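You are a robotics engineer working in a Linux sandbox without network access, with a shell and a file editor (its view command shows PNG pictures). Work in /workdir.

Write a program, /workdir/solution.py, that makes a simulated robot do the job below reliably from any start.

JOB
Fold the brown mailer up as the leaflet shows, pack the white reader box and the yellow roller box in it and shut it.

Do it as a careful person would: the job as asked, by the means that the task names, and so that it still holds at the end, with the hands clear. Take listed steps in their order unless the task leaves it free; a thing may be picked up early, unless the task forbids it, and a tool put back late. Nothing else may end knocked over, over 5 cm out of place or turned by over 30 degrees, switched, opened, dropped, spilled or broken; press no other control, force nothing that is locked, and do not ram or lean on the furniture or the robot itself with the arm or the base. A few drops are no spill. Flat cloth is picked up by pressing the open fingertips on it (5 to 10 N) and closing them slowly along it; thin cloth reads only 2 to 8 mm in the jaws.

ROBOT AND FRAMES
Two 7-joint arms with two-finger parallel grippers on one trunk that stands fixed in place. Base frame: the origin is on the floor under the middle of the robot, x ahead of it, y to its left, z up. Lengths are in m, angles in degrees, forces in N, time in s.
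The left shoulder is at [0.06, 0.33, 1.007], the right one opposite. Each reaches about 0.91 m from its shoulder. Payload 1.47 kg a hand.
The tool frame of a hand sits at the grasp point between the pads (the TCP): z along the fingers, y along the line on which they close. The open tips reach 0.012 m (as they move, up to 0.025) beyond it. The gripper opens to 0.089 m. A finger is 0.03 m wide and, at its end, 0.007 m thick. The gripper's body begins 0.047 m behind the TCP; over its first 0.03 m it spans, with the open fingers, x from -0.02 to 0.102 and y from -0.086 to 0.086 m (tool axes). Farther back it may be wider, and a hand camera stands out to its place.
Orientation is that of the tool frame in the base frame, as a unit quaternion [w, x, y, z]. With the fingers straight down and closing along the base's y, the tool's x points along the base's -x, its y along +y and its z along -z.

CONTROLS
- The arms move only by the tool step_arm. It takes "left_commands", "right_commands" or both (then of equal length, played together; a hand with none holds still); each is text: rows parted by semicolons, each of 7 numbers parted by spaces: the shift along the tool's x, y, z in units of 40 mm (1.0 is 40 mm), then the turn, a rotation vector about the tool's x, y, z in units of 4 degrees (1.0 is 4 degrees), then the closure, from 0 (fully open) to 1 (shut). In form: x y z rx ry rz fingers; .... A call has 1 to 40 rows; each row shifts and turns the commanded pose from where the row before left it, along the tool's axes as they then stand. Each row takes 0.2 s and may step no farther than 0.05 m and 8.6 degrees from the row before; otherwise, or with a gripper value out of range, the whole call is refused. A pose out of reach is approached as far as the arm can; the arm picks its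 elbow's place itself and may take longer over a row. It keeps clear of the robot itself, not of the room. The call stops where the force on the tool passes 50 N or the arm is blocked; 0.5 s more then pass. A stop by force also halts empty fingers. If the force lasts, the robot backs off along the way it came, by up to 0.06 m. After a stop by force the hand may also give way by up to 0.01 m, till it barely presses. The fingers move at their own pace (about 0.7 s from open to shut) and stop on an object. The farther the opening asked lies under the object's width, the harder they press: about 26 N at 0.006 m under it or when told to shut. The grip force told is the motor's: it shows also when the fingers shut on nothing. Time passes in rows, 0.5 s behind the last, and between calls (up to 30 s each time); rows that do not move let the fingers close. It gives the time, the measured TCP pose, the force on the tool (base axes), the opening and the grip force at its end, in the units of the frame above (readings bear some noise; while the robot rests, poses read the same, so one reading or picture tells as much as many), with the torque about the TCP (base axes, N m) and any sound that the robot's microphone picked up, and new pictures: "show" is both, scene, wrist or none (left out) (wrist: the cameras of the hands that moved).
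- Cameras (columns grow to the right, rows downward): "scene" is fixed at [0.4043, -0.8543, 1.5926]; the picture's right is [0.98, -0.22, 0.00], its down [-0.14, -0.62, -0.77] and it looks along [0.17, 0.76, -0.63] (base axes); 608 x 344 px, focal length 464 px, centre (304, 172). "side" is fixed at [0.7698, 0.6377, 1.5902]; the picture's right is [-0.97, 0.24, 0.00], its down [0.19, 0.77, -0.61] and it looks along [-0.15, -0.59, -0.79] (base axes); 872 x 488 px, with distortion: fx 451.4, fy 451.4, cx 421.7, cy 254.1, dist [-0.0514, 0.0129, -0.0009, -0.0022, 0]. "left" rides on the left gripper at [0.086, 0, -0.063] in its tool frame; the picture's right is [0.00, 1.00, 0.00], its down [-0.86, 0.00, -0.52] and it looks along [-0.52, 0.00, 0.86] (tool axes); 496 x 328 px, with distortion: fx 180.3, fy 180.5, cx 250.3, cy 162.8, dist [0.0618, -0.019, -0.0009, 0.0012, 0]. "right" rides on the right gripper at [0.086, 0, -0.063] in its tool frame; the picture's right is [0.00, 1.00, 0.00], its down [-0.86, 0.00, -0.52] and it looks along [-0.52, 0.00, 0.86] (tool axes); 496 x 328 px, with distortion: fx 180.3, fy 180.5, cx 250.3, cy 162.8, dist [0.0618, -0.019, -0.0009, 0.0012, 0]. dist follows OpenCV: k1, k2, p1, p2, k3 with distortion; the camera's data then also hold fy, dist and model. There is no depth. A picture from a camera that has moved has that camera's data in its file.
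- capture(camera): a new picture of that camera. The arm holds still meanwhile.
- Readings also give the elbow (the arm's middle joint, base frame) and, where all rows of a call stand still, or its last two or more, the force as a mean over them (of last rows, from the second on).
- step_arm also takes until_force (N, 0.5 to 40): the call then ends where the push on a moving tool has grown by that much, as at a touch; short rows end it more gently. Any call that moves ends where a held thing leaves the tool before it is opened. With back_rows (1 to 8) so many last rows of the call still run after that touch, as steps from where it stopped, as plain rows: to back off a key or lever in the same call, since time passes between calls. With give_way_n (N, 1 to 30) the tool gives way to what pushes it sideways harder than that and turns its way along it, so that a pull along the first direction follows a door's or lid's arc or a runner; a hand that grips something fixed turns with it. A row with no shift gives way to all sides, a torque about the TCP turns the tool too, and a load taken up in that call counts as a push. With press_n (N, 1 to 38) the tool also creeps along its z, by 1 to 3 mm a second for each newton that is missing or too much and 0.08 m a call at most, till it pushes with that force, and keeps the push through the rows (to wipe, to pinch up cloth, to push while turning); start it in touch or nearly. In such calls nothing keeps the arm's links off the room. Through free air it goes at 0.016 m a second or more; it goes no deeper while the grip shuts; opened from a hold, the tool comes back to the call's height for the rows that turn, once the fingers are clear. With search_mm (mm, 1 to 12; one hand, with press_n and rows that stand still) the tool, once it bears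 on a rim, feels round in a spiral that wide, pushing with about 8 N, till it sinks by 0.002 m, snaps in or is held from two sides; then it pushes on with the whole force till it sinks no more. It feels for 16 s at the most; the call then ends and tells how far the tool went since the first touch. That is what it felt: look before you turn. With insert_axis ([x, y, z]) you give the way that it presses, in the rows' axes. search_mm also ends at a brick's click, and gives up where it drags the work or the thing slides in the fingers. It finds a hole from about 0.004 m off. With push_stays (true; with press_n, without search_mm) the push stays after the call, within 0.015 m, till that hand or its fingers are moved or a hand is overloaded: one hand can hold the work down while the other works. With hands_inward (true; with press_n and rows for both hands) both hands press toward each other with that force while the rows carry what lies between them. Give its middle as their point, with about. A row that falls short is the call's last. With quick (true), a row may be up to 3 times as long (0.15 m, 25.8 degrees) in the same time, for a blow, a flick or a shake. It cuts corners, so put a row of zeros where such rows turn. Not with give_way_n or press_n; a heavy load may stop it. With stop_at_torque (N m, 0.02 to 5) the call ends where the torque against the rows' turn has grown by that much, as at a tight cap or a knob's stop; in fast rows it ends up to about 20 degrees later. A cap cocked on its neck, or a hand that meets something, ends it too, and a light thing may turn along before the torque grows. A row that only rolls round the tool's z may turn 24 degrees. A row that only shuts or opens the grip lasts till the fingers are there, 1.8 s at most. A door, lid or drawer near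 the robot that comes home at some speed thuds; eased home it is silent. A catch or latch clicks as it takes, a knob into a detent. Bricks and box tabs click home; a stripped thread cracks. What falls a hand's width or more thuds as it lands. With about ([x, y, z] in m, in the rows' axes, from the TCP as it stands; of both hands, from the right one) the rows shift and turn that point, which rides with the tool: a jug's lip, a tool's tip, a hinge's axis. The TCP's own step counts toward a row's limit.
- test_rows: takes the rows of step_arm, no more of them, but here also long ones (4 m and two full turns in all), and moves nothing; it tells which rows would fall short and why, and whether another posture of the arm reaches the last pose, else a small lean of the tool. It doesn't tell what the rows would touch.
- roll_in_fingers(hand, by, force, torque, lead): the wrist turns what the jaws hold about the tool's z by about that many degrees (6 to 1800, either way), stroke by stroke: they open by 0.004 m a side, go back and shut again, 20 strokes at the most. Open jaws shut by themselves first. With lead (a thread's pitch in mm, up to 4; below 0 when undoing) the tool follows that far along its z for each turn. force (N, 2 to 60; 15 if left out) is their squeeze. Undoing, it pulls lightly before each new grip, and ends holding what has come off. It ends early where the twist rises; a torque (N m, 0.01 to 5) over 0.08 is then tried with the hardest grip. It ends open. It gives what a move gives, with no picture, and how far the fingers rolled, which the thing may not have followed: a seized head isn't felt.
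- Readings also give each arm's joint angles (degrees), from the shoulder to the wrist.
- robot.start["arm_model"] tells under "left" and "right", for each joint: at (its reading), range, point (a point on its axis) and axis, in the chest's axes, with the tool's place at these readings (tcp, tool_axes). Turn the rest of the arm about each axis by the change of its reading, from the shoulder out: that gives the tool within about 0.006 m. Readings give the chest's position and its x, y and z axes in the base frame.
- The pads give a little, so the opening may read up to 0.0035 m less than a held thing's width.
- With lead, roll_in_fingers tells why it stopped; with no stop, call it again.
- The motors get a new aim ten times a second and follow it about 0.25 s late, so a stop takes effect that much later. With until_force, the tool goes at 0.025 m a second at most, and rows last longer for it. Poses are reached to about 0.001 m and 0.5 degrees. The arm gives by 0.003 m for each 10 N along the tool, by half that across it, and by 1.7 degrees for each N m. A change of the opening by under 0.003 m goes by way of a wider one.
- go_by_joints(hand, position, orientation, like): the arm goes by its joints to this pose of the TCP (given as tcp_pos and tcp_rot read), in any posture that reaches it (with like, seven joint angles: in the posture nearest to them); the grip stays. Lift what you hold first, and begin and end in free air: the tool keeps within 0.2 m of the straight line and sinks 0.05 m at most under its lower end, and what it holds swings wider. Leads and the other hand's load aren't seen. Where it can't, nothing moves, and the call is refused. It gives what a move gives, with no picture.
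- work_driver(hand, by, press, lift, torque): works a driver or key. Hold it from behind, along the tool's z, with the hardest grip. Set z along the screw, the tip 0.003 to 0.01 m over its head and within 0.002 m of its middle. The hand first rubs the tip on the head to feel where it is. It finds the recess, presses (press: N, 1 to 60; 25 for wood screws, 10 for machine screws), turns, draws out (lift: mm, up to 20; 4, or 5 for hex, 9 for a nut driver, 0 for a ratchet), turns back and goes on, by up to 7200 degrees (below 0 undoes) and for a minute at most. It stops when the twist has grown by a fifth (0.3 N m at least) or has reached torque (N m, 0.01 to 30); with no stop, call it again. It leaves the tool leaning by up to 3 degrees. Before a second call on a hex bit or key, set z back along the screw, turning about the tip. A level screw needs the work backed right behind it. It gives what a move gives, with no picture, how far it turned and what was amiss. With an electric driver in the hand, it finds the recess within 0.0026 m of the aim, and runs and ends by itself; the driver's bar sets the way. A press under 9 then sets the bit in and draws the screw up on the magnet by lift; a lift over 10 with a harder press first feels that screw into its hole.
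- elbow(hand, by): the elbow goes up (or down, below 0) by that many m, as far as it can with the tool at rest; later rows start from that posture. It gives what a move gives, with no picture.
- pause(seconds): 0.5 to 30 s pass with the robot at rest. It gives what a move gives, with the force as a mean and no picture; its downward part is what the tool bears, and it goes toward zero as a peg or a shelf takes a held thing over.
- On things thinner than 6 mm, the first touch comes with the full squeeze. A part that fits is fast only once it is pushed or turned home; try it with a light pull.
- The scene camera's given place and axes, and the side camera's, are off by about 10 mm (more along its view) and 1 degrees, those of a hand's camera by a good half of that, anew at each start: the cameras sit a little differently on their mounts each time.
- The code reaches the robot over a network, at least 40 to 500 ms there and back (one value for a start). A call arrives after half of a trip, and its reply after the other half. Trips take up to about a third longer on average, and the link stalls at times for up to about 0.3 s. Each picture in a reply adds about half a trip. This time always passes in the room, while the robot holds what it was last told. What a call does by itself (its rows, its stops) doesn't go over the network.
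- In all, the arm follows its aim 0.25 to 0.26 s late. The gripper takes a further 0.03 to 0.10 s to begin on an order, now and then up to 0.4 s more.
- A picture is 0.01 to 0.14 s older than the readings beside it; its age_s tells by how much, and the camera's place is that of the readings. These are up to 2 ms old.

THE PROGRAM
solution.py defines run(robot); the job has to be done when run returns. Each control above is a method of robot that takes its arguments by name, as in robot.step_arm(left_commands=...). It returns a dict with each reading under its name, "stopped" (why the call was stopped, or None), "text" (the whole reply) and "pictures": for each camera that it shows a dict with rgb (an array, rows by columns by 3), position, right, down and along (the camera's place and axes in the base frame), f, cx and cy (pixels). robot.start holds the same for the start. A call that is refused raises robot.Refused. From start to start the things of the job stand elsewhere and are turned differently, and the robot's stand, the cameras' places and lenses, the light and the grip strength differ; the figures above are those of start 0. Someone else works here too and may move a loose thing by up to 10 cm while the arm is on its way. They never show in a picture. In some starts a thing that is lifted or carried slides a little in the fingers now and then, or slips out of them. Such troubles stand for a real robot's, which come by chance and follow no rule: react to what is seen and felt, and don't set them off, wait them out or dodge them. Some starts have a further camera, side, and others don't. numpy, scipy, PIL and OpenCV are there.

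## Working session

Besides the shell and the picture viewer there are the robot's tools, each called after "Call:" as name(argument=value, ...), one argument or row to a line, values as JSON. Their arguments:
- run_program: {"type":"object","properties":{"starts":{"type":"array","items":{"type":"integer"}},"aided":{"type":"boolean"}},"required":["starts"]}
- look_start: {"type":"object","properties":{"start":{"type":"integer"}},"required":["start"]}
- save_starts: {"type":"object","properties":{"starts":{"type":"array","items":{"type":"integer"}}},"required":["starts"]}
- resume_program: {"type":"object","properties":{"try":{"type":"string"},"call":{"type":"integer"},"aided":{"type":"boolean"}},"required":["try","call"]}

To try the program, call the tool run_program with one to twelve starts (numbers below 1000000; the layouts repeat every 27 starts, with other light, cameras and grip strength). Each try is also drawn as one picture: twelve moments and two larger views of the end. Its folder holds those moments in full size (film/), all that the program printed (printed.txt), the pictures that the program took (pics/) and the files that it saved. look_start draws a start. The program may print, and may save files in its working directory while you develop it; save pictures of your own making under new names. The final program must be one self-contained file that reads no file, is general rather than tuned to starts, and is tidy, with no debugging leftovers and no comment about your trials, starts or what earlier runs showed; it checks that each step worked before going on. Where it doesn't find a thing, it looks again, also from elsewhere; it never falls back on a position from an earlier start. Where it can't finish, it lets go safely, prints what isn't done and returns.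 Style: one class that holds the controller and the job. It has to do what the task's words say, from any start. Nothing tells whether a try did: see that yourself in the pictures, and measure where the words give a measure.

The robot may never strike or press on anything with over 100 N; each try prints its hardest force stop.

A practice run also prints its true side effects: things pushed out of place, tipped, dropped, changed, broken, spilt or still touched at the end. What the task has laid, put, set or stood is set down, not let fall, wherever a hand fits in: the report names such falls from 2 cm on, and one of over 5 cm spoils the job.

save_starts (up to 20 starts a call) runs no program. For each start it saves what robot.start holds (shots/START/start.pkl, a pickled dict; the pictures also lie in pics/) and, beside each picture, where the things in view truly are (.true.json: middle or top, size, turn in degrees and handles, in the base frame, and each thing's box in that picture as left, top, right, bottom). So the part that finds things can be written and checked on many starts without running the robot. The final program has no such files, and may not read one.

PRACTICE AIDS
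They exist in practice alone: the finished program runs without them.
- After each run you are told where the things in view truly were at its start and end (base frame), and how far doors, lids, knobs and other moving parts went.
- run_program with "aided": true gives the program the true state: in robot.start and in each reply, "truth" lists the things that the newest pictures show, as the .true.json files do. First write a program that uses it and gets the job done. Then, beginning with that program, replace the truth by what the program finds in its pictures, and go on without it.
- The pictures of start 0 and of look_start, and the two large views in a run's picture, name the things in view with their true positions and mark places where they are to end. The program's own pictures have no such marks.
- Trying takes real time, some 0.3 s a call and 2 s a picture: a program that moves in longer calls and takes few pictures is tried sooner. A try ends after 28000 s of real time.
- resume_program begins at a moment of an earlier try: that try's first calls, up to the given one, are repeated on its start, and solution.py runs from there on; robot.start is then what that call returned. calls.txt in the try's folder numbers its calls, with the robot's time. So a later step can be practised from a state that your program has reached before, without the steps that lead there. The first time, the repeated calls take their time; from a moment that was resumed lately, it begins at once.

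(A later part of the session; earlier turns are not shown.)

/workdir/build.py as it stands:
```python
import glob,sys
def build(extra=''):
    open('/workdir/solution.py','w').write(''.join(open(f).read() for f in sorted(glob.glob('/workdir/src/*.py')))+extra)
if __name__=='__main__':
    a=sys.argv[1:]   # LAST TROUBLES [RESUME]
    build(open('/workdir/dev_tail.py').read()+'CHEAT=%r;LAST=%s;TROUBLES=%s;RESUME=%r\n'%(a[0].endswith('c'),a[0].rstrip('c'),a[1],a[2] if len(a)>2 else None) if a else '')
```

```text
truly, at the start (base frame, m): brown mailer middle [0.346, -0.018, 0.741], turned -106.0 degrees; white reader box middle [0.62, -0.309, 0.749], turned -151.0 degrees; brown mailer inside top [0.349, -0.019, 0.743], turned -106.0 degrees; yellow roller box middle [0.616, 0.249, 0.749], turned 117.0 degrees; brown mailer left wall top middle [0.39, 0.139, 0.741], turned to 0.0 degrees (shut 90.0, open 0.0); brown mailer left inner wall middle [0.4, 0.171, 0.741], turned to 0.0 degrees (shut 90.0, open 0.0); brown mailer left back ear middle [0.461, 0.074, 0.741], turned to 0.0 degrees (shut 90.0, open 0.0); brown mailer left outer wall middle [0.381, 0.106, 0.741], turned to -0.0 degrees (shut 90.0, open 0.0); spare printer module middle [0.439, 0.268, 0.756], turned -81.0 degrees; brown mailer left lid wing middle [0.542, 0.04, 0.741], turned to 0.0 degrees (shut 90.0, open 0.0); brown mailer right back ear middle [0.395, -0.157, 0.741], turned to 0.0 degrees (shut 90.0, open 0.0); blue battery middle [0.515, -0.232, 0.749], turned -92.0 degrees; green display box middle [0.356, -0.305, 0.749], turned -52.0 degrees; brown mailer left front ear middle [0.296, 0.121, 0.741], turned to -0.0 degrees (shut 90.0, open 0.0); brown mailer right lid wing middle [0.482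, -0.171, 0.741], turned to 0.0 degrees (shut 90.0, open 0.0); brown mailer right wall top middle [0.301, -0.174, 0.741], turned to 0.0 degrees (shut 90.0, open 0.0)
truly, at the end (base frame, m): brown mailer middle [0.379, -0.011, 0.741], turned -95.0 degrees; white reader box middle [0.376, -0.04, 0.752], turned 174.0 degrees; brown mailer inside top [0.383, -0.011, 0.743], turned -95.0 degrees; yellow roller box middle [0.381, 0.013, 0.752], turned 175.0 degrees; brown mailer right wall top middle [0.37, -0.105, 0.803], turned to 82.8 degrees (shut 90.0, open 0.0); brown mailer left wall top middle [0.388, 0.084, 0.803], turned to 82.8 degrees (shut 90.0, open 0.0); brown mailer right outer wall middle [0.37, -0.109, 0.772], turned to 89.6 degrees (shut 90.0, open 0.0); brown mailer right lid wing middle [0.372, -0.098, 0.778], turned to 89.0 degrees (shut 90.0, open 0.0); brown mailer right inner wall middle [0.371, -0.102, 0.773], turned to 96.5 degrees (shut 90.0, open 0.0); brown mailer right front ear middle [0.339, -0.102, 0.771], turned to 89.5 degrees (shut 90.0, open 0.0); brown mailer left front ear middle [0.357, 0.087, 0.771], turned to 89.5 degrees (shut 90.0, open 0.0); brown mailer left outer wall middle [0.389, 0.088, 0.772], turned to 89.6 degrees (shut 90.0, open 0.0); brown mailer right back ear middle [0.401, -0.108, 0.77], turned to 89.5 degrees (shut 90.0, open 0.0); brown mailer left lid wing middle [0.388, 0.076, 0.778], turned to 89.0 degrees (shut 90.0, open 0.0); brown mailer left inner wall middle [0.388, 0.08, 0.773], turned to 96.4 degrees (shut 90.0, open 0.0); brown mailer left back ear middle [0.419, 0.081, 0.77], turned to 89.5 degrees (shut 90.0, open 0.0)
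truly, parts that move: brown mailer left wall top turns from 90 (shut) to 0 (open) degrees: 0 at the start, -0.2 to 99.1 on the way, 82.8 at the end; brown mailer left inner wall turns from 90 (shut) to 0 (open) degrees: 0 at the start, 0 to 109.7 on the way, 96.4 at the end; brown mailer left back ear turns from 90 (shut) to 0 (open) degrees: 0 at the start, -4.9 to 146.9 on the way, 89.5 at the end; brown mailer left outer wall turns from 90 (shut) to 0 (open) degrees: -0 at the start, -0.5 to 90.7 on the way, 89.6 at the end; brown mailer left lid wing turns from 90 (shut) to 0 (open) degrees: 0 at the start, 0 to 156.5 on the way, 89 at the end; brown mailer right back ear turns from 90 (shut) to 0 (open) degrees: 0 at the start, -4.9 to 148.2 on the way, 89.5 at the end; brown mailer left front ear turns from 90 (shut) to 0 (open) degrees: -0 at the start, -18.8 to 147.6 on the way, 89.5 at the end; brown mailer right lid wing turns from 90 (shut) to 0 (open) degrees: 0 at the start, -16.1 to 154.5 on the way, 89 at the end
Trying to fold up the front wall: the arm was stopped: stopped in row 3 (left hand): the force on the tool passed its limit at 50 N (the readings are from after the stop); the commanded pose is now the measured one
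Trying to stand the walls upright: the back wall stands at only 70 degrees
The mailer is folded, packed and shut.

start 3033: the program ran to its end; ended at 680 s after 359 calls; force stops 0; side effects: none; picture: runs/117_start3033/film.png
truly, at the start (base frame, m): brown mailer middle [0.462, -0.068, 0.741], turned -61.0 degrees; white reader box middle [0.686, -0.3, 0.749], turned 10.0 degrees; brown mailer inside top [0.466, -0.066, 0.743], turned -61.0 degrees; yellow roller box middle [0.681, 0.27, 0.749], turned 75.0 degrees; brown mailer left back ear middle [0.48, 0.078, 0.741], turned to 0.0 degrees (shut 90.0, open 0.0); red keypad box middle [0.494, 0.186, 0.749], turned -80.0 degrees; brown mailer left wall top middle [0.384, 0.074, 0.741], turned to 0.0 degrees (shut 90.0, open 0.0); brown mailer left outer wall middle [0.4, 0.045, 0.741], turned to -0.0 degrees (shut 90.0, open 0.0); brown mailer left inner wall middle [0.368, 0.103, 0.741], turned to 0.0 degrees (shut 90.0, open 0.0); brown mailer left lid wing middle [0.561, 0.111, 0.741], turned to 0.0 degrees (shut 90.0, open 0.0); brown mailer back wall middle [0.539, -0.026, 0.741], turned to -0.0 degrees (shut 90.0, open 0.0); brown mailer left front ear middle [0.33, -0.005, 0.741], turned to -0.0 degrees (shut 90.0, open 0.0); spare printer module middle [0.598, 0.222, 0.756], turned -60.0 degrees; brown mailer lid middle [0.613, 0.015, 0.741], turned to -0.0 degrees (shut 90.0, open 0.0); brown mailer front wall middle [0.387, -0.11, 0.741], turned to 0.0 degrees (shut 90.0, open 0.0); brown mailer tuck flap middle [0.685, 0.054, 0.741], turned to -0.0 degrees (shut 90.0, open 0.0)
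truly, at the end (base frame, m): brown mailer middle [0.396, -0.054, 0.741], turned -93.0 degrees; white reader box middle [0.393, -0.084, 0.752], turned 177.0 degrees; brown mailer inside top [0.4, -0.054, 0.743], turned -93.0 degrees; yellow roller box middle [0.4, -0.03, 0.752], turned -3.0 degrees; brown mailer right wall top middle [0.391, -0.149, 0.803], turned to 83.1 degrees (shut 90.0, open 0.0); brown mailer left wall top middle [0.401, 0.042, 0.803], turned to 81.5 degrees (shut 90.0, open 0.0); brown mailer right outer wall middle [0.391, -0.152, 0.772], turned to 89.6 degrees (shut 90.0, open 0.0); brown mailer right lid wing middle [0.392, -0.141, 0.778], turned to 89.0 degrees (shut 90.0, open 0.0); brown mailer right inner wall middle [0.391, -0.145, 0.773], turned to 96.2 degrees (shut 90.0, open 0.0); brown mailer right front ear middle [0.359, -0.147, 0.771], turned to 89.5 degrees (shut 90.0, open 0.0); brown mailer left front ear middle [0.369, 0.043, 0.771], turned to 89.5 degrees (shut 90.0, open 0.0); brown mailer left outer wall middle [0.401, 0.045, 0.772], turned to 89.6 degrees (shut 90.0, open 0.0); brown mailer left lid wing middle [0.401, 0.034, 0.778], turned to 89.0 degrees (shut 90.0, open 0.0); brown mailer left inner wall middle [0.401, 0.038, 0.774], turned to 97.8 degrees (shut 90.0, open 0.0); brown mailer right back ear middle [0.422, -0.15, 0.77], turned to 89.5 degrees (shut 90.0, open 0.0); brown mailer left back ear middle [0.432, 0.04, 0.77], turned to 89.5 degrees (shut 90.0, open 0.0)
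truly, parts that move: brown mailer left back ear turns from 90 (shut) to 0 (open) degrees: 0 at the start, -5.1 to 146.6 on the way, 89.5 at the end; brown mailer left wall top turns from 90 (shut) to 0 (open) degrees: 0 at the start, -0.1 to 98.8 on the way, 81.5 at the end; brown mailer left outer wall turns from 90 (shut) to 0 (open) degrees: -0 at the start, -0.2 to 90.9 on the way, 89.6 at the end; brown mailer left inner wall turns from 90 (shut) to 0 (open) degrees: 0 at the start, 0 to 109.1 on the way, 97.8 at the end; brown mailer left lid wing turns from 90 (shut) to 0 (open) degrees: 0 at the start, 0 to 156.3 on the way, 89 at the end; brown mailer back wall turns from 90 (shut) to 0 (open) degrees: -0 at the start, -0 to 139.9 on the way, 91.3 at the end; brown mailer left front ear turns from 90 (shut) to 0 (open) degrees: -0 at the start, -15 to 144.9 on the way, 89.5 at the end; brown mailer lid turns from 90 (shut) to 0 (open) degrees: -0 at the start, -5.4 to 91.2 on the way, 91.1 at the end
The mailer is folded, packed and shut.

start 3034: the program ran to its end; ended at 576 s after 325 calls; force stops 0; side effects: none; picture: runs/117_start3034/film.png
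truly, at the start (base frame, m): brown mailer middle [0.458, 0.056, 0.741], turned -94.0 degrees; white reader box middle [0.737, -0.111, 0.749], turned 122.0 degrees; brown mailer inside top [0.462, 0.056, 0.743], turned -94.0 degrees; yellow roller box middle [0.664, 0.29, 0.749], turned 0.0 degrees; brown mailer left inner wall middle [0.47, 0.252, 0.741], turned to 0.0 degrees (shut 90.0, open 0.0); brown mailer left wall top middle [0.468, 0.219, 0.741], turned to 0.0 degrees (shut 90.0, open 0.0); brown mailer left outer wall middle [0.466, 0.185, 0.741], turned to -0.0 degrees (shut 90.0, open 0.0); red keypad box middle [0.453, 0.406, 0.749], turned -113.0 degrees; brown mailer left front ear middle [0.38, 0.181, 0.741], turned to -0.0 degrees (shut 90.0, open 0.0); brown mailer left back ear middle [0.551, 0.17, 0.741], turned to 0.0 degrees (shut 90.0, open 0.0); spare printer module middle [0.657, 0.376, 0.756], turned -72.0 degrees; brown mailer left lid wing middle [0.638, 0.155, 0.741], turned to 0.0 degrees (shut 90.0, open 0.0); brown mailer front wall middle [0.372, 0.061, 0.741], turned to 0.0 degrees (shut 90.0, open 0.0); brown mailer back wall middle [0.545, 0.051, 0.741], turned to -0.0 degrees (shut 90.0, open 0.0); brown mailer lid middle [0.63, 0.045, 0.741], turned to -0.0 degrees (shut 90.0, open 0.0); brown mailer tuck flap middle [0.712, 0.04, 0.741], turned to -0.0 degrees (shut 90.0, open 0.0)
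truly, at the end (base frame, m): brown mailer middle [0.458, 0.054, 0.741], turned -94.0 degrees; white reader box middle [0.458, 0.026, 0.752], turned 176.0 degrees; yellow roller box middle [0.458, 0.081, 0.752], turned 176.0 degrees; brown mailer right wall top middle [0.452, -0.041, 0.803], turned to 82.6 degrees (shut 90.0, open 0.0); brown mailer left wall top middle [0.465, 0.149, 0.803], turned to 81.5 degrees (shut 90.0, open 0.0); brown mailer right outer wall middle [0.452, -0.044, 0.772], turned to 89.6 degrees (shut 90.0, open 0.0); brown mailer right lid wing middle [0.453, -0.033, 0.778], turned to 89.0 degrees (shut 90.0, open 0.0); brown mailer right inner wall middle [0.452, -0.037, 0.773], turned to 96.6 degrees (shut 90.0, open 0.0); brown mailer right back ear middle [0.483, -0.043, 0.77], turned to 89.5 degrees (shut 90.0, open 0.0); brown mailer left front ear middle [0.433, 0.151, 0.771], turned to 89.5 degrees (shut 90.0, open 0.0); brown mailer left outer wall middle [0.465, 0.152, 0.772], turned to 89.6 degrees (shut 90.0, open 0.0); brown mailer left lid wing middle [0.465, 0.141, 0.778], turned to 89.0 degrees (shut 90.0, open 0.0); brown mailer left inner wall middle [0.464, 0.145, 0.774], turned to 97.7 degrees (shut 90.0, open 0.0); brown mailer left back ear middle [0.495, 0.147, 0.77], turned to 89.5 degrees (shut 90.0, open 0.0); green display box middle [0.462, -0.271, 0.749], turned -105.0 degrees; brown mailer lid middle [0.458, 0.054, 0.8], turned to 91.1 degrees (shut 90.0, open 0.0)
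truly, parts that move: brown mailer left inner wall turns from 90 (shut) to 0 (open) degrees: 0 at the start, 0 to 110.1 on the way, 97.7 at the end; brown mailer left wall top turns from 90 (shut) to 0 (open) degrees: 0 at the start, -0.2 to 99 on the way, 81.5 at the end; brown mailer left outer wall turns from 90 (shut) to 0 (open) degrees: -0 at the start, -0 to 90.6 on the way, 89.6 at the end; brown mailer left front ear turns from 90 (shut) to 0 (open) degrees: -0 at the start, -13.4 to 148.9 on the way, 89.5 at the end; brown mailer left back ear turns from 90 (shut) to 0 (open) degrees: 0 at the start, -3.7 to 148.7 on the way, 89.5 at the end; brown mailer left lid wing turns from 90 (shut) to 0 (open) degrees: 0 at the start, 0 to 156.9 on the way, 89 at the end; brown mailer front wall turns from 90 (shut) to 0 (open) degrees: 0 at the start, 0 to 142.2 on the way, 89.1 at the end; brown mailer back wall turns from 90 (shut) to 0 (open) degrees: -0 at the start, -0 to 138.8 on the way, 91.2 at the end
The mailer is folded, packed and shut.

start 3035: the program ran to its end; ended at 724 s after 336 calls; force stops 0; side effects: none; picture: runs/117_start3035/film.png
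truly, at the start (base frame, m): brown mailer middle [0.515, 0.021, 0.741], turned -70.0 degrees; white reader box middle [0.763, -0.197, 0.749], turned 150.0 degrees; brown mailer inside top [0.518, 0.022, 0.743], turned -70.0 degrees; yellow roller box middle [0.7, 0.283, 0.749], turned -122.0 degrees; brown mailer right inner wall middle [0.582, -0.163, 0.741], turned to 0.0 degrees (shut 90.0, open 0.0); brown mailer right wall top middle [0.571, -0.132, 0.741], turned to 0.0 degrees (shut 90.0, open 0.0); brown mailer right outer wall middle [0.559, -0.1, 0.741], turned to -0.0 degrees (shut 90.0, open 0.0); blue battery middle [0.608, -0.327, 0.749], turned -63.0 degrees; brown mailer right front ear middle [0.476, -0.121, 0.741], turned to -0.0 degrees (shut 90.0, open 0.0); brown mailer right back ear middle [0.636, -0.062, 0.741], turned to 0.0 degrees (shut 90.0, open 0.0); green display box middle [0.481, -0.324, 0.749], turned -89.0 degrees; brown mailer right lid wing middle [0.715, -0.022, 0.741], turned to 0.0 degrees (shut 90.0, open 0.0); brown mailer front wall middle [0.433, -0.009, 0.741], turned to 0.0 degrees (shut 90.0, open 0.0); cover sheet middle [0.61, 0.62, 0.776], turned 0.0 degrees; brown mailer back wall middle [0.596, 0.051, 0.741], turned to -0.0 degrees (shut 90.0, open 0.0); sheet rest middle [0.61, 0.62, 0.757], turned 0.0 degrees
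truly, at the end (base frame, m): brown mailer middle [0.501, 0.012, 0.741], turned -92.0 degrees; white reader box middle [0.502, -0.014, 0.752], turned 178.0 degrees; brown mailer inside top [0.505, 0.012, 0.743], turned -92.0 degrees; yellow roller box middle [0.502, 0.04, 0.752], turned 178.0 degrees; brown mailer right wall top middle [0.498, -0.083, 0.803], turned to 81.3 degrees (shut 90.0, open 0.0); brown mailer left wall top middle [0.504, 0.107, 0.803], turned to 81.5 degrees (shut 90.0, open 0.0); brown mailer right outer wall middle [0.497, -0.086, 0.772], turned to 89.6 degrees (shut 90.0, open 0.0); brown mailer right front ear middle [0.466, -0.082, 0.771], turned to 89.5 degrees (shut 90.0, open 0.0); brown mailer left front ear middle [0.472, 0.108, 0.771], turned to 89.5 degrees (shut 90.0, open 0.0); brown mailer right inner wall middle [0.498, -0.079, 0.774], turned to 97.9 degrees (shut 90.0, open 0.0); brown mailer left outer wall middle [0.504, 0.111, 0.772], turned to 89.6 degrees (shut 90.0, open 0.0); brown mailer left lid wing middle [0.504, 0.1, 0.778], turned to 89.0 degrees (shut 90.0, open 0.0); brown mailer left inner wall middle [0.503, 0.104, 0.774], turned to 97.7 degrees (shut 90.0, open 0.0); brown mailer left back ear middle [0.534, 0.106, 0.77], turned to 89.5 degrees (shut 90.0, open 0.0); red keypad box middle [0.458, 0.33, 0.749], turned -98.0 degrees; green display box middle [0.481, -0.324, 0.749], turned -89.0 degrees
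truly, parts that move: brown mailer right inner wall turns from 90 (shut) to 0 (open) degrees: 0 at the start, 0 to 109.3 on the way, 97.9 at the end; brown mailer right wall top turns from 90 (shut) to 0 (open) degrees: 0 at the start, 0 to 99 on the way, 81.3 at the end; brown mailer right outer wall turns from 90 (shut) to 0 (open) degrees: -0 at the start, -0 to 91.5 on the way, 89.6 at the end; brown mailer right front ear turns from 90 (shut) to 0 (open) degrees: -0 at the start, -13.8 to 147.8 on the way, 89.5 at the end; brown mailer right back ear turns from 90 (shut) to 0 (open) degrees: 0 at the start, -4.1 to 147.6 on the way, 89.5 at the end; brown mailer right lid wing turns from 90 (shut) to 0 (open) degrees: 0 at the start, -16.3 to 156.4 on the way, 89 at the end; brown mailer front wall turns from 90 (shut) to 0 (open) degrees: 0 at the start, 0 to 142.4 on the way, 89 at the end; brown mailer back wall turns from 90 (shut) to 0 (open) degrees: -0 at the start, -0 to 139.1 on the way, 91.2 at the end
The mailer is folded, packed and shut.
```

```bash
cd /workdir; cmp solution.py /tmp/sol_117.py && echo same; wc -l solution.py; ls runs | tail -15; ls runs/117_start3028; cat runs/117_start3028/printed.txt
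```

```text
same
1699 solution.py
114_start3012
115_start3012
116_start3012
117_start3024
117_start3025
117_start3026
117_start3027
117_start3028
117_start3029
117_start3030
117_start3031
117_start3032
117_start3033
117_start3034
117_start3035
calls.txt
film
film.png
pics
printed.txt
solution.py
Trying to roll in the right wall: the right wall has sprung open
Trying to roll in the right wall: the right ears do not come down
Trying to roll in the right wall: the right wall is not rolled in
Trying to roll in the right wall: the right ears do not come down
Not done: roll in the right wall, roll in the left wall, pack the white reader box, pack the yellow roller box, fold the tuck flap, fold the right wing, fold the left wing, shut the lid
```

```bash
cd /workdir; cat src/50_fold.py
```

```text
    # ---------------------------------------------------------------- taking and giving up holds

    def bearing(self, side):
        """Bearing of the hand's camera: 0 is outward, away from the other arm, and 90 straight ahead."""
        x, y, _ = self.aim[side][1][:, 0]
        return np.degrees(np.arctan2(x, -side * y))

    def station(self, side, camera, out=200):
        """Waypoint high up beside the mailer, from where the hand sees it. The camera cannot face its own shoulder."""
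        if -125 < camera < -20:
            camera = -125 if camera < -65 else -20
        return self.at((out, -30, 210), downward(camera), self.closure[side], side=side, place=(*self.origin[:2], -90))

    def park(self, side, out=200):
        """Go straight to the station, or by the joints if one of them comes to its end on the way."""
        station = self.station(side, self.bearing(side), out)
        try:
            self.move({side: [station]})
        except RuntimeError:
            if self.reading['stopped']:
                raise
            self.swing(side, station)

    def ready(self, side, camera):
        """Go to the station with the camera on a bearing."""
        if np.linalg.norm(self.aim[side][0] - self.station(side, camera)[0]) > 80:
            self.park(side)
        self.swing(side, self.station(side, camera))

    def release(self, side):
        """Stop pressing, or lower a held box till it stands; open the jaws a little, back out and go to the station."""
        if self.holds[side] == 'box':
            self.move({side: [self.here(side, (0, 0, -self.tip(side)[2]))]}, until_force=4)
        position, axes = self.pose(side)
        if self.holds[side] == 'front wall':  # Jaws that have slid down it need room under them to open.
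            position[2] += max(9 - self.tip(side)[2], 0)
        if self.opening(side) > JAWS * (1 - self.closure[side]) + 1.2:
            width = min(self.opening(side) + 28, JAWS)
            self.move({side: [(position, axes, self.closure[side])] + [(position, axes, closure_for(width))] * 2})
            if self.opening(side) < width - 14:
                self.move({side: [(position, axes, closure_for(min(width + 10, JAWS)))] * 4})
        way = np.array([0, 0, 1]) if self.holds[side] == 'flat' else -axes[:, 2]
        self.holds[side] = None
        if position[2] < BENCH + 200:
            self.move({side: [(position + back * way, axes, self.closure[side]) for back in (0, 85)]})
        self.park(side)

    def check_grip(self, side, what, least=1.2, most=6.5):
        if not least < self.opening(side) < most:
            raise RuntimeError('the %s hand does not hold the %s' % (HAND[side], what))

    def hold_flat(self, point, axes, closure, newtons, want=None):
        """Pin the card to the bench with both fingertips of the left hand."""
        height = 6.5 + 15 * abs(axes[2, 0]) + (JAWS * (1 - closure) / 2 + 4.6) * abs(axes[2, 1])
        self.move({LEFT: [self.at((*point, height + rise), axes, closure) for rise in (60, 40, 25, 12, 5, 0)]})
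        self.press(LEFT, newtons, 8, want)
        self.holds[LEFT], self.angle['base'] = 'flat', 0

    def on_front_wall(self, side, radius, closure, angle=75, tipped=0):
        """Waypoint astride of the front wall at an angle, with the base tipped up about the back crease."""
        grip = self.at((50, -WALL_V - radius * cosd(angle), HINGE_Z + radius * sind(angle)),
                       downward(0, 90 - angle, -90), closure, side=side)
        return self.turned(grip, (0, WALL_V, HINGE_Z), (-1, 0, 0), tipped)

    def hold_front_wall(self, side, newtons):
        """Grip the raised front wall from above, and press the mailer down by it."""
        if self.holds[side] != 'front wall':
            self.ready(side, 0)
            self.look()
            angle, tipped = np.clip(self.angle['front wall'], 60, 90), self.angle['base']
            self.move({side: [self.on_front_wall(side, radius, 0.55, angle, tipped) for radius in (120, 90, 60, 40, 18)]
                       + [self.on_front_wall(side, 18, closure, 75, tipped) for closure in (0.8, 1, 1)]})
            self.check_grip(side, 'front wall')
            self.holds[side], self.angle['front wall'] = 'front wall', 75
        if newtons:
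            self.press(side, newtons)

    def hold_side_wall(self, side):
        """Grip a finished side wall from above, and press the mailer down by it."""
        if self.holds[side] != 'side wall':
            self.ready(side, -90)
            self.look()
            self.move({side: [self.at((RIM_U, -22 - 0.3 * (z - 42), z), downward(-90, 18, -90), closure, side=side)
                              for z, closure in ((110, 0.7), (80, 0.7), (60, 0.7), (42, 0.7), (42, 1), (42, 1))]})
            self.check_grip(side, 'side wall', 6, 14)
            self.press(side, 18)
            self.holds[side] = 'side wall'

    # ---------------------------------------------------------------- front and back wall

    def lift_front_edge(self):
        """Push against the blank's front edge with the narrow side of the fingers, and lift it by friction."""
        def at_edge(out, z):
            return self.at((35, -WALL_V - out, z), downward(90, 1, 90), 1, NARROW)

        self.move({RIGHT: [at_edge(out, z) for out, z in ((74, 60), (72, 15), (69, 6), (66, 1.2))]})
        self.settle(RIGHT, 0.4, NARROW)
        self.push(RIGHT, 15, (0, 1, 0), [self.here(RIGHT)] * 7)
        radius = -WALL_V - self.tip(RIGHT, NARROW)[1]
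        if abs(radius - 60) > 7:
            raise RuntimeError('the finger missed the front edge')
        self.strokes(RIGHT, [at_edge(*swung(angle, min(radius, 61) - 9 + angle / 14))
                             for angle in (*range(3, 25, 3), *range(28, 57, 4))], [at_edge(*swung(56, 70))])
        self.move({RIGHT: [at_edge(90, 90)]})

    def fold_front_wall(self):
        """Lift the front wall by its edge, then get under it and bend it far over, so that it stays up."""
        def behind(angle, radius, u=80, lean=None):
            out, height = swung(angle, radius)
            lean = lean or np.interp(angle, [20, 40, 115, 150], [29, 35, 35, 17])
            return self.at((u, -WALL_V - out, height), downward(90, lean, -90), 1, NARROW)

        self.ready(LEFT, 90)
        self.ready(RIGHT, 90)
        self.move({LEFT: [self.at((-15, 24, 130), downward(90, 15, 90), 0)],
                   RIGHT: [self.at((60, -130, 130), downward(90))]})
        if self.look('front wall') and self.angle['front wall'] < 5:
            self.place_blank()
            return self.fold_front_wall()
        self.hold_flat((-15, 24), downward(90, 20, 90), 0, 32 if self.mishaps else 37, (0, 6))
        self.look()
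        for _ in range(4):
            if self.angle['front wall'] >= 16:
                break
            self.lift_front_edge()
            self.look('front wall')
        else:
            raise RuntimeError('the finger keeps slipping off the front edge')
        self.strokes(RIGHT, [behind(30, 82, 50, 15), behind(15, 76)]
                     + [behind(angle, 52) for angle in (*range(20, 141, 10), 149)],
                     [behind(angle, 54) for angle in range(135, 70, -15)] + [behind(75, 92)])
        self.angle['front wall'] = 75
        self.ready(RIGHT, 0)
        self.check(front_wall=62)

    def start_back_crease(self):
        """Pin the back wall and swing the base up by the front wall and down again, which leaves the lid raised."""
        def swinging(angles):
            return {RIGHT: [self.on_front_wall(RIGHT, 18, 1, 75 - angle / 2, angle) for angle in angles]}

        if not self.holds[LEFT]:
            self.ready(LEFT, 90)
            self.ready(RIGHT, 0)
            self.look('base', 'back wall')
            if self.angle['back wall'] >= 14:
                return
        self.move({LEFT: [self.here(LEFT, (0, 0, 30))]})
        self.hold_flat((-30, 92), downward(90, 18, 90), 0, 30)
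        if self.angle['back wall'] > 4:  # The crease is bent a little already, so the base has come up instead.
            self.angle['base'] = self.angle['back wall']
            self.look('base', 'back wall')
        self.hold_front_wall(RIGHT, 0)
        self.move(swinging(np.linspace(self.angle['base'] + 2, 58, 15)))
        self.move(swinging((50, 42, 34, 27)))
        self.release(LEFT)
        self.move(swinging(range(24, -1, -4)), until_force=10)  # If the wall has slid in the jaws, it lands early.
        self.angle.update({'base': 0, 'back wall': 20})
        self.ready(LEFT, 0)
        self.check(back_wall=14)

    def fold_back_wall(self):
        """Pin the left side flap, reach under the raised lid and bend the back wall far over with it.

        The lid's own crease bears little, so the finger slides toward it as soon as the hand fits behind the wing."""
        low, high = sideways((0.77, 0, 0.64), (-1, 0, 0)), sideways((0.88, 0.15, 0.45), (-0.3, 0, 1))
        turns = (((18, 42), high), ((42, 70), sideways((0.76, 0.52, 0.39), (-0.7, 0.8, 0.35))),
                 ((90, 135), downward(180, 28, 45)))

        def behind(angle):
            axes, push = low, np.array([0, -sind(angle), cosd(angle)])
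            for span, later in turns:
                axes = blend(axes, later, np.interp(angle, span, (0, 1)))
            out, height = swung(angle, np.interp(angle, [45, 70, 95, 135, 145], [182, 122, 98, 60, 52]))
            point = np.interp(angle, [55, 75], [66, 62]), WALL_V + out, height
            return self.at(touching(point, push, axes) + CARD / 2 * push, axes)

        self.ready(LEFT, 0)
        if not self.holds[RIGHT]:
            self.look('base', 'back wall')
        self.hold_flat((-205, 0), downward(180, 5, 180), 0.2, 25, (0, 0))
        self.release(RIGHT)
        self.look()
        self.ready(RIGHT, 150)
        approach = (190, 130), (150, 90), (115, 50), (100, 34), (76, 33)
        self.strokes(RIGHT, [self.at((u, 228, z), low) for u, z in approach],
                     [behind(angle) for angle in (*range(25, 146, 5), 149)],
                     [behind(angle) for angle in range(145, 54, -10)] + [self.at((200, 130, 170), high)])
        self.angle['back wall'] = 71
        self.move({RIGHT: [self.station(RIGHT, 180, 230)]})
        self.ready(RIGHT, 0)
        self.release(LEFT)
        self.check(back_wall=60)

    # ---------------------------------------------------------------- ears

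    def fold_ear(self, side, end):
        """Sweep an ear of the back wall (end 1) or the front wall (end -1) far in."""
        height = 20 if end > 0 else 16

        def axes(angle):
            if end < 0:
                return downward(0, 12, 0)
            return downward(np.interp(angle, [0, 120], [0, -25]), np.interp(angle, [45, 135], [30, 15]),
                            np.interp(angle, [60, 150], [0, -70]))

        def behind(angle, shift=(0, 0, 0), lean=None):
            radius = np.interp(angle, [0, 60, 100], [52, 45, 38] if end > 0 else [46, 40, 36])
            lean = lean or (np.interp(angle, [0, 90, 150], [0, 8, 20]) if end > 0 else 15)
            wall = WALL_V + height * sind(lean) / cosd(lean)
            point = EAR_U + radius * cosd(angle), end * (wall - radius * sind(angle)), height
            return self.at(touching(point, (-sind(angle), -end * cosd(angle), 0), axes(angle)) + shift,
                           axes(angle), side=side)

        room = 14 if end > 0 else -30
        self.strokes(side, [behind(0, (u, room, z), 15) for u, z in ((60, 90), (25, 45), (0, 0))],
                     [behind(angle) for angle in (*range(0, 136, 15), 152)],
                     [behind(angle) for angle in (130, 110, 90, 70)] + [behind(70, (45, -5 * end, 70))])

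    def fold_ears(self, side):
        if self.holds[side]:
            self.release(side)
        self.ready(side, 0)
        self.hold_front_wall(-side, 15)
        self.look()
        names = HAND[side] + ' front ear', HAND[side] + ' back ear'
        for name, end in zip(names, (-1, 1)):
            if self.angle[name] < 62:
                self.fold_ear(side, end)
                self.angle[name] = 76
        self.park(side)
        self.check(**{name: 62 for name in names}, back_wall=52)

    # ---------------------------------------------------------------- side walls

    def under_flap(self, side, v, point, lean=35, camera=180, depth=14):
        """Waypoint that sets the fingers' side, so far up from their tips, against a point given by u and z."""
        u, z = point + heading(-lean) * (15 * abs(cosd(camera)) + 11.5 * abs(sind(camera)))
        return self.at((u, v, z), downward(camera, lean, 0), 1, (0, 0, -depth), side)

    @staticmethod
    def flap_end(angle, tilt=0):
        """u and z of the end of a straight side flap, with the mailer tipped up on that side by the tilt."""
        return np.array([-SIDE_U, HINGE_Z]) + 2 * SIDE_U * heading(tilt) + STRIP * heading(tilt + angle)

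    def raise_side(self, side):
        """Tip the mailer by its front wall, get a finger under a side flap and bend it up, so that it stays raised."""
        def under(point, lean=35, depth=14):
            return self.under_flap(side, -10, point, lean, 180, depth)

        def lifting(angle):
            return under(self.flap_end(angle), np.interp(angle, [40, 85], [35, 0]),
                         np.interp(angle, [50, 80], [14, 22]))

        def tipped(tilt):
            return self.turned(self.on_front_wall(-side, 18, 1), (-side * SIDE_U, 0, 0), (0, -side, 0), tilt)

        if self.holds[side]:
            self.release(side)
        self.ready(side, 180)
        self.hold_front_wall(-side, 0)
        self.move({side: [under(np.array([245, 120]))]})
        self.look()
        self.move({-side: [tipped(tilt) for tilt in np.linspace(0, 9, 6)]})
        self.move({side: [under(self.flap_end(0, 9) + gap, depth=28) for gap in ((20, 10), (10, -3), (0, 0))]})
        shares = np.linspace(0.1, 1, 10)
        self.move({side: [under(self.flap_end(40 * share, 9 * (1 - share)), depth=28 - 14 * share) for share in shares],
                   -side: [tipped(9 * (1 - share)) for share in shares]})
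        self.strokes(side, [lifting(angle) for angle in range(45, 96, 5)],
                     [lifting(angle) for angle in range(85, 34, -10)]
                     + [under(self.flap_end(35) + (35, 10)), under(np.array([245, 170]))])
        name = HAND[side] + ' outer wall'
        self.angle[name] = 42
        self.check(**{name: 28})

    def on_ears(self, side, u, v, z, closure):
        return self.at((u, v, z), downward(-90, 9, -90), closure, side=side)

    def straddle_ears(self, side, v, z):
        """Come down astride of the tips of two ears that flare out, draw them in and go on down to a height."""
        high = max(z, 27)
        self.move({side: [self.on_ears(side, 102, v, high + rise, 0.6) for rise in (60, 30, 10, 0)]
                   + [self.on_ears(side, u, v, high, closure) for u, closure in ((100, 0.7), (97, 0.8), (94, 0.9))]
                   + [self.on_ears(side, 91.5, v, height, 0.9) for height in np.linspace(high, z + 1, 3)]})
        self.settle(side, z)

    def pinch_ears(self, side, newtons=0):
        if newtons:
            self.push(side, newtons, (0, 0, -1), [self.here(side, closure=1)] * 3, push_stays=True)
        else:
            self.move({side: [self.here(side, closure=1)] * 2})
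        self.check_grip(side, 'ears')
        self.holds[side] = 'ears'

    def drag_ears(self, side):
        """Pull pinched ears down till the fingers stand on the base. An ear that is down already slides in the jaws,
        unless the hand strays out of line with it; so the force grows by steps, and the hand is kept in line."""
        forces = 0, 14, 25, 33, 38, 38, 38, 38, 38
        for before, newtons in zip(forces, forces[1:]):
            trim = -1.3 * ARM_SHOVE * (newtons - before) * self.axes.T @ self.outward(side)
            trim[0] += 92.5 * side - self.tip(side)[0]
            self.push(side, newtons, (0, 0, -1), [self.here(side, trim * share) for share in (0.3, 0.7, 1, 1, 1)],
                      push_stays=True)
            if self.tip(side)[2] < LANDED + 1.5:
                return
        raise RuntimeError('the %s ears do not come down' % HAND[side])

    def ease_ears(self, side, rise):
        """Let pinched ears come up a little, so that the walls no longer lean inward."""
        u, v, z = self.tip(side) * (side, 1, 1)
        self.move({side: [self.on_ears(side, u, v, height, 1) for height in (z, z + rise / 2)]})
        self.settle(side, z + rise)

    def leave_ears(self, side):
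        u, v, z = self.tip(side) * (side, 1, 1)
        self.move({side: [self.on_ears(side, u, v, z + 1, closure) for closure in (self.closure[side], 0.91)]
                   + [self.on_ears(side, 93, v, height, 0.91) for height in np.linspace(z + 2, 50, 4)]
                   + [self.on_ears(side, 96, v, 62, 0.8), self.on_ears(side, 100, v, 110, 0.75)]})
        self.holds[side] = None
        self.angle.update({HAND[side] + ' front ear': 86, HAND[side] + ' back ear': 82})

    def square_walls(self):
        """Hold the front wall upright and pull the back wall up by the right ears; then the left ears keep them so.

        Neither may lean inward, where it or a wing of the lid would be in the way of the side flaps."""
        if not self.holds[LEFT]:
            self.raise_sunken_flaps()
        self.ready(RIGHT, -90)
        self.hold_front_wall(LEFT, 0)
        self.move({RIGHT: [self.on_ears(RIGHT, 125, -30, 150, 0.6), self.on_ears(RIGHT, 102, 6.5, 110, 0.6)],
                   LEFT: [self.on_front_wall(LEFT, 18, 1, angle) for angle in (80, 85, 91)]})
        self.press(LEFT, 10, 5)
        self.angle.update({'front wall': 91, 'right front ear': 86, 'left front ear': 86})
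        self.look('back wall')
        self.straddle_ears(RIGHT, 6.5, min(LANDED + (93.5 - self.angle['back wall']) / EAR_GAIN, 33))
        self.pinch_ears(RIGHT)
        self.drag_ears(RIGHT)
        self.ease_ears(RIGHT, 3.5)
        self.angle.update({'front wall': 90, 'back wall': 88, 'right front ear': 90, 'right back ear': 90,
                           'left back ear': 83, 'right outer wall': 27, 'left outer wall': 32})
        self.release(LEFT)
        self.ready(LEFT, -90)
        self.move({LEFT: [self.on_ears(LEFT, 110, -50, 140, 0.6), self.on_ears(LEFT, 102, 1, 110, 0.6)]})
        self.check(back_wall=83)
        self.straddle_ears(LEFT, 1, LANDED + 3)
        self.press(LEFT, 20)
        self.pinch_ears(LEFT, 22)
        self.leave_ears(RIGHT)
        self.park(RIGHT)
        self.angle.update({'back wall': 88, 'left front ear': 92, 'left back ear': 92, 'left outer wall': 25})
        self.check(back_wall=83)

    def raise_sunken_flaps(self):
        for side in HAND:
            self.ready(side, 180)
        self.look('left outer wall', 'right outer wall')
        for side in (LEFT, RIGHT):
            if self.angle[HAND[side] + ' outer wall'] < 30:
                self.raise_side(side)
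        if self.holds[RIGHT]:
            self.release(RIGHT)

    def roll_side(self, side):
        """Stand a side flap up, roll it over the ears between the open jaws and push its tabs into their slots."""
        def raising(angle):
            return self.under_flap(side, -30, self.flap_end(angle), np.interp(angle, [40, 80], [35, 0]),
                                   np.interp(angle, [60, 90], [180, 270]),
                                   np.interp(angle, [10, 25, 50, 80], [9, 14, 14, 22]))

        def astride(point, width, gap, depth=0.0):
            return self.at((point[0], -30, point[1]), downward(-90), closure_for(width),
                           (0, width / 2 + gap, -depth), side)

        def bending(angle, radius, width, gap, depth=0.0):
            point = np.array([SIDE_U, HINGE_Z + OUTER]) + radius * heading(90 + angle) + 1.25 * heading(angle)
            return astride(point, width, gap, depth)

        def folding(angle, radius):
            point = np.array([SIDE_U - TOP, HINGE_Z + OUTER]) + radius * heading(90 + angle) + 1.25 * heading(angle)
            return astride(point, 100 - point[0], 0)

        def closing(width, z):
            return self.at((100.5 - width / 2, -30, z), downward(-90), closure_for(width), side=side)

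        self.ready(side, 180)
        self.move({side: [self.under_flap(side, -30, np.array([245, 150]))]})
        self.look(HAND[side] + ' outer wall')
        start = np.clip(self.angle[HAND[side] + ' outer wall'], 15, 35) - 5
        self.move({side: [self.shifted(raising(start), (side * out, 0, rise)) for out, rise in ((30, 45), (18, 22))]})
        self.move({side: [raising(angle) for angle in np.linspace(start, 90, 16)]}, until_force=14)
        if self.reading['stopped']:
            raise RuntimeError('the %s flap cannot be stood up' % HAND[side])
        self.clicks = 0
        self.strokes(side, [bending(angle, 47, 0, 11.5, 7.5) for angle in range(5, 46, 5)],
                     [bending(45 + 4.5 * step, 44 + step / 2, 6.5 * step, 6) for step in range(1, 11)],
                     [folding(angle, 48 if angle < 130 else 50) for angle in range(100, 141, 10)]
                     + [closing(42, 20), closing(38, 11)],
                     [closing(*step) for step in ((31, 10), (26, 11), (21, 13), (17, 15), (13, 17), (10, 19))])
        self.latch(side)
        self.angle.update({HAND[side] + ' ' + name: angle for name, angle in (
            ('outer wall', 90), ('wall top', 85), ('inner wall', 95), ('front ear', 90), ('back ear', 90))})

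    def latch(self, side):
        """Drag the rolled wall down between the jaws, and press on its top, till both tabs have clicked."""
        def above(z, closure):
            return self.at((RIM_U, -30, z), downward(-90), closure, side=side)

        for _ in range(3):
            self.move({side: [above(20, 1)] * 2})
            if not 6 < self.opening(side) < 13:
                raise RuntimeError('the %s wall is not rolled in' % HAND[side])
            self.press(side, 34, 10)
            self.move({side: [above(20, 1), above(20, 0.75), above(20, 0.75), above(75, 0.75)]})
            if self.clicks < 2:
                self.move({side: [above(75, 1)] * 2 + [above(RIM_Z + 3, 1)]}, until_force=15)
                self.press(side, 25)
                self.move({side: [above(75, 1)]})
            if self.clicks >= 2:
                self.move({side: [self.here(side, (0, -10, 50))]})
                return self.park(side)
            self.move({side: [above(75, 0.7)] * 2 + [above(45, 0.7), above(20, 0.7)]}, until_force=15)
            if self.reading['stopped']:
                raise RuntimeError('the %s wall has sprung open' % HAND[side])
        raise RuntimeError('the tabs of the %s wall did not click' % HAND[side])

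    def roll_right_side(self):
        if self.holds[LEFT] != 'ears':
            self.square_walls()
        self.roll_side(RIGHT)

    def roll_left_side(self):
        self.hold_side_wall(RIGHT)
        if self.holds[LEFT]:
            self.leave_ears(LEFT)
        self.roll_side(LEFT)
        self.release(RIGHT)
```

View /workdir/runs/117_start3028/film.png

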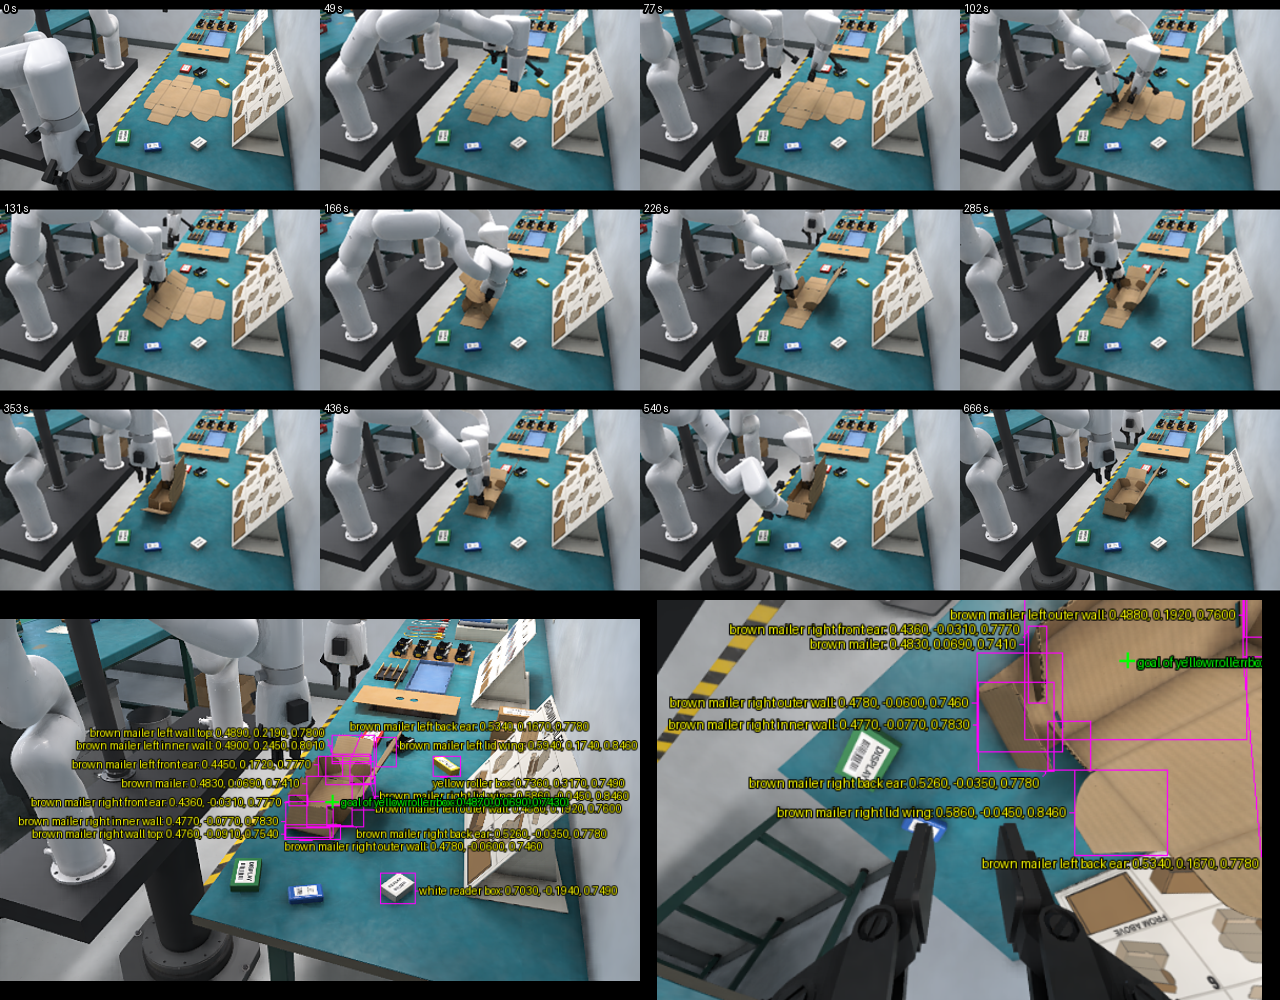

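```bash
cd /workdir; wc -l runs/117_start3028/calls.txt; cut -c1-170 runs/117_start3028/calls.txt | sed -n 1,12p; ls runs/117_start3028/pics | grep -v json | tr '\n' ' '; ls runs/117_start3028/film; cat /tmp/peek.py; cat /tmp/exp.py
```

```text
354 runs/117_start3028/calls.txt
1 6.8 s go_by_joints
2 13.4 s go_by_joints
3 13.6 s capture
4 13.8 s capture
5 16.8 s step_arm
6 17.0 s capture
7 17.3 s capture
8 20.3 s step_arm
9 20.4 s capture
10 20.7 s capture
11 23.7 s step_arm
12 23.9 s capture
000_left.png 000_right.png 000_scene.png 000_side.png 005_right.png 006_left.png 008_right.png 009_left.png 012_right.png 013_left.png 015_right.png 016_left.png 021_right.png 022_left.png 029_right.png 030_left.png 038_right.png 039_left.png 044_right.png 045_left.png 056_right.png 057_left.png 064_right.png 065_left.png 071_right.png 072_left.png 082_right.png 083_left.png 092_right.png 093_left.png 106_right.png 107_left.png 110_right.png 111_left.png 115_right.png 116_left.png 125_right.png 126_left.png 133_right.png 134_left.png 138_right.png 139_left.png 148_right.png 149_left.png 152_right.png 153_left.png 160_right.png 161_left.png 169_right.png 170_left.png 174_right.png 175_left.png 181_right.png 182_left.png 188_right.png 189_left.png 208_right.png 209_left.png 216_right.png 217_left.png 221_right.png 222_left.png 246_right.png 247_left.png 250_right.png 251_left.png 256_right.png 257_left.png 282_right.png 283_left.png 286_right.png 287_left.png 291_right.png 292_left.png 315_right.png 316_left.png 324_right.png 325_left.png 328_right.png 329_left.png 347_right.png 348_left.png 351_right.png 352_left.png 355_right.png 356_left.png 363_right.png 364_left.png 371_right.png 372_left.png 376_right.png 377_left.png 00_0s.png
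01_49s.png
02_77s.png
03_102s.png
04_131s.png
05_166s.png
06_226s.png
07_285s.png
08_353s.png
09_436s.png
10_540s.png
11_666s.png
def run(robot):
    print(robot.start['text'])
    seen={}
    for c in ('scene','side','left','right'):
        try:
            t=robot.capture(camera=c).get('truth')
            for x in (t['things'] if isinstance(t, dict) else t or []): seen[x['name']]=x
        except Exception as e: print(c,e)
    print({n[13:]:round(x['now']) for n,x in seen.items() if 'now' in x and n.startswith('brown mailer')})
    m=seen.get('brown mailer'); print(m and (m['centre'],m['yaw'],m['tilt']))
import sys; sys.path.insert(0,'/workdir')
import build
tail=open('/workdir/dev_tail.py').read()+"CHEAT=False;LAST=99;TROUBLES=3;RESUME=None\n"+'''
def make(robot, pkl, xy, yaw, closure):
    spy = Spy(robot)
    j = Dev.__new__(Dev); j.__dict__.update(pickle.load(open(pkl, 'rb'))); j.robot = spy; j.reading = robot.start
    j.set_frame(xy, yaw); j.aim = {h: j.pose(h) for h in HAND}; j.unsure = {h: True for h in HAND}; j.closure = closure; j.troubles = 0
    return j
'''+open(sys.argv[1]).read()
build.build(tail)
```

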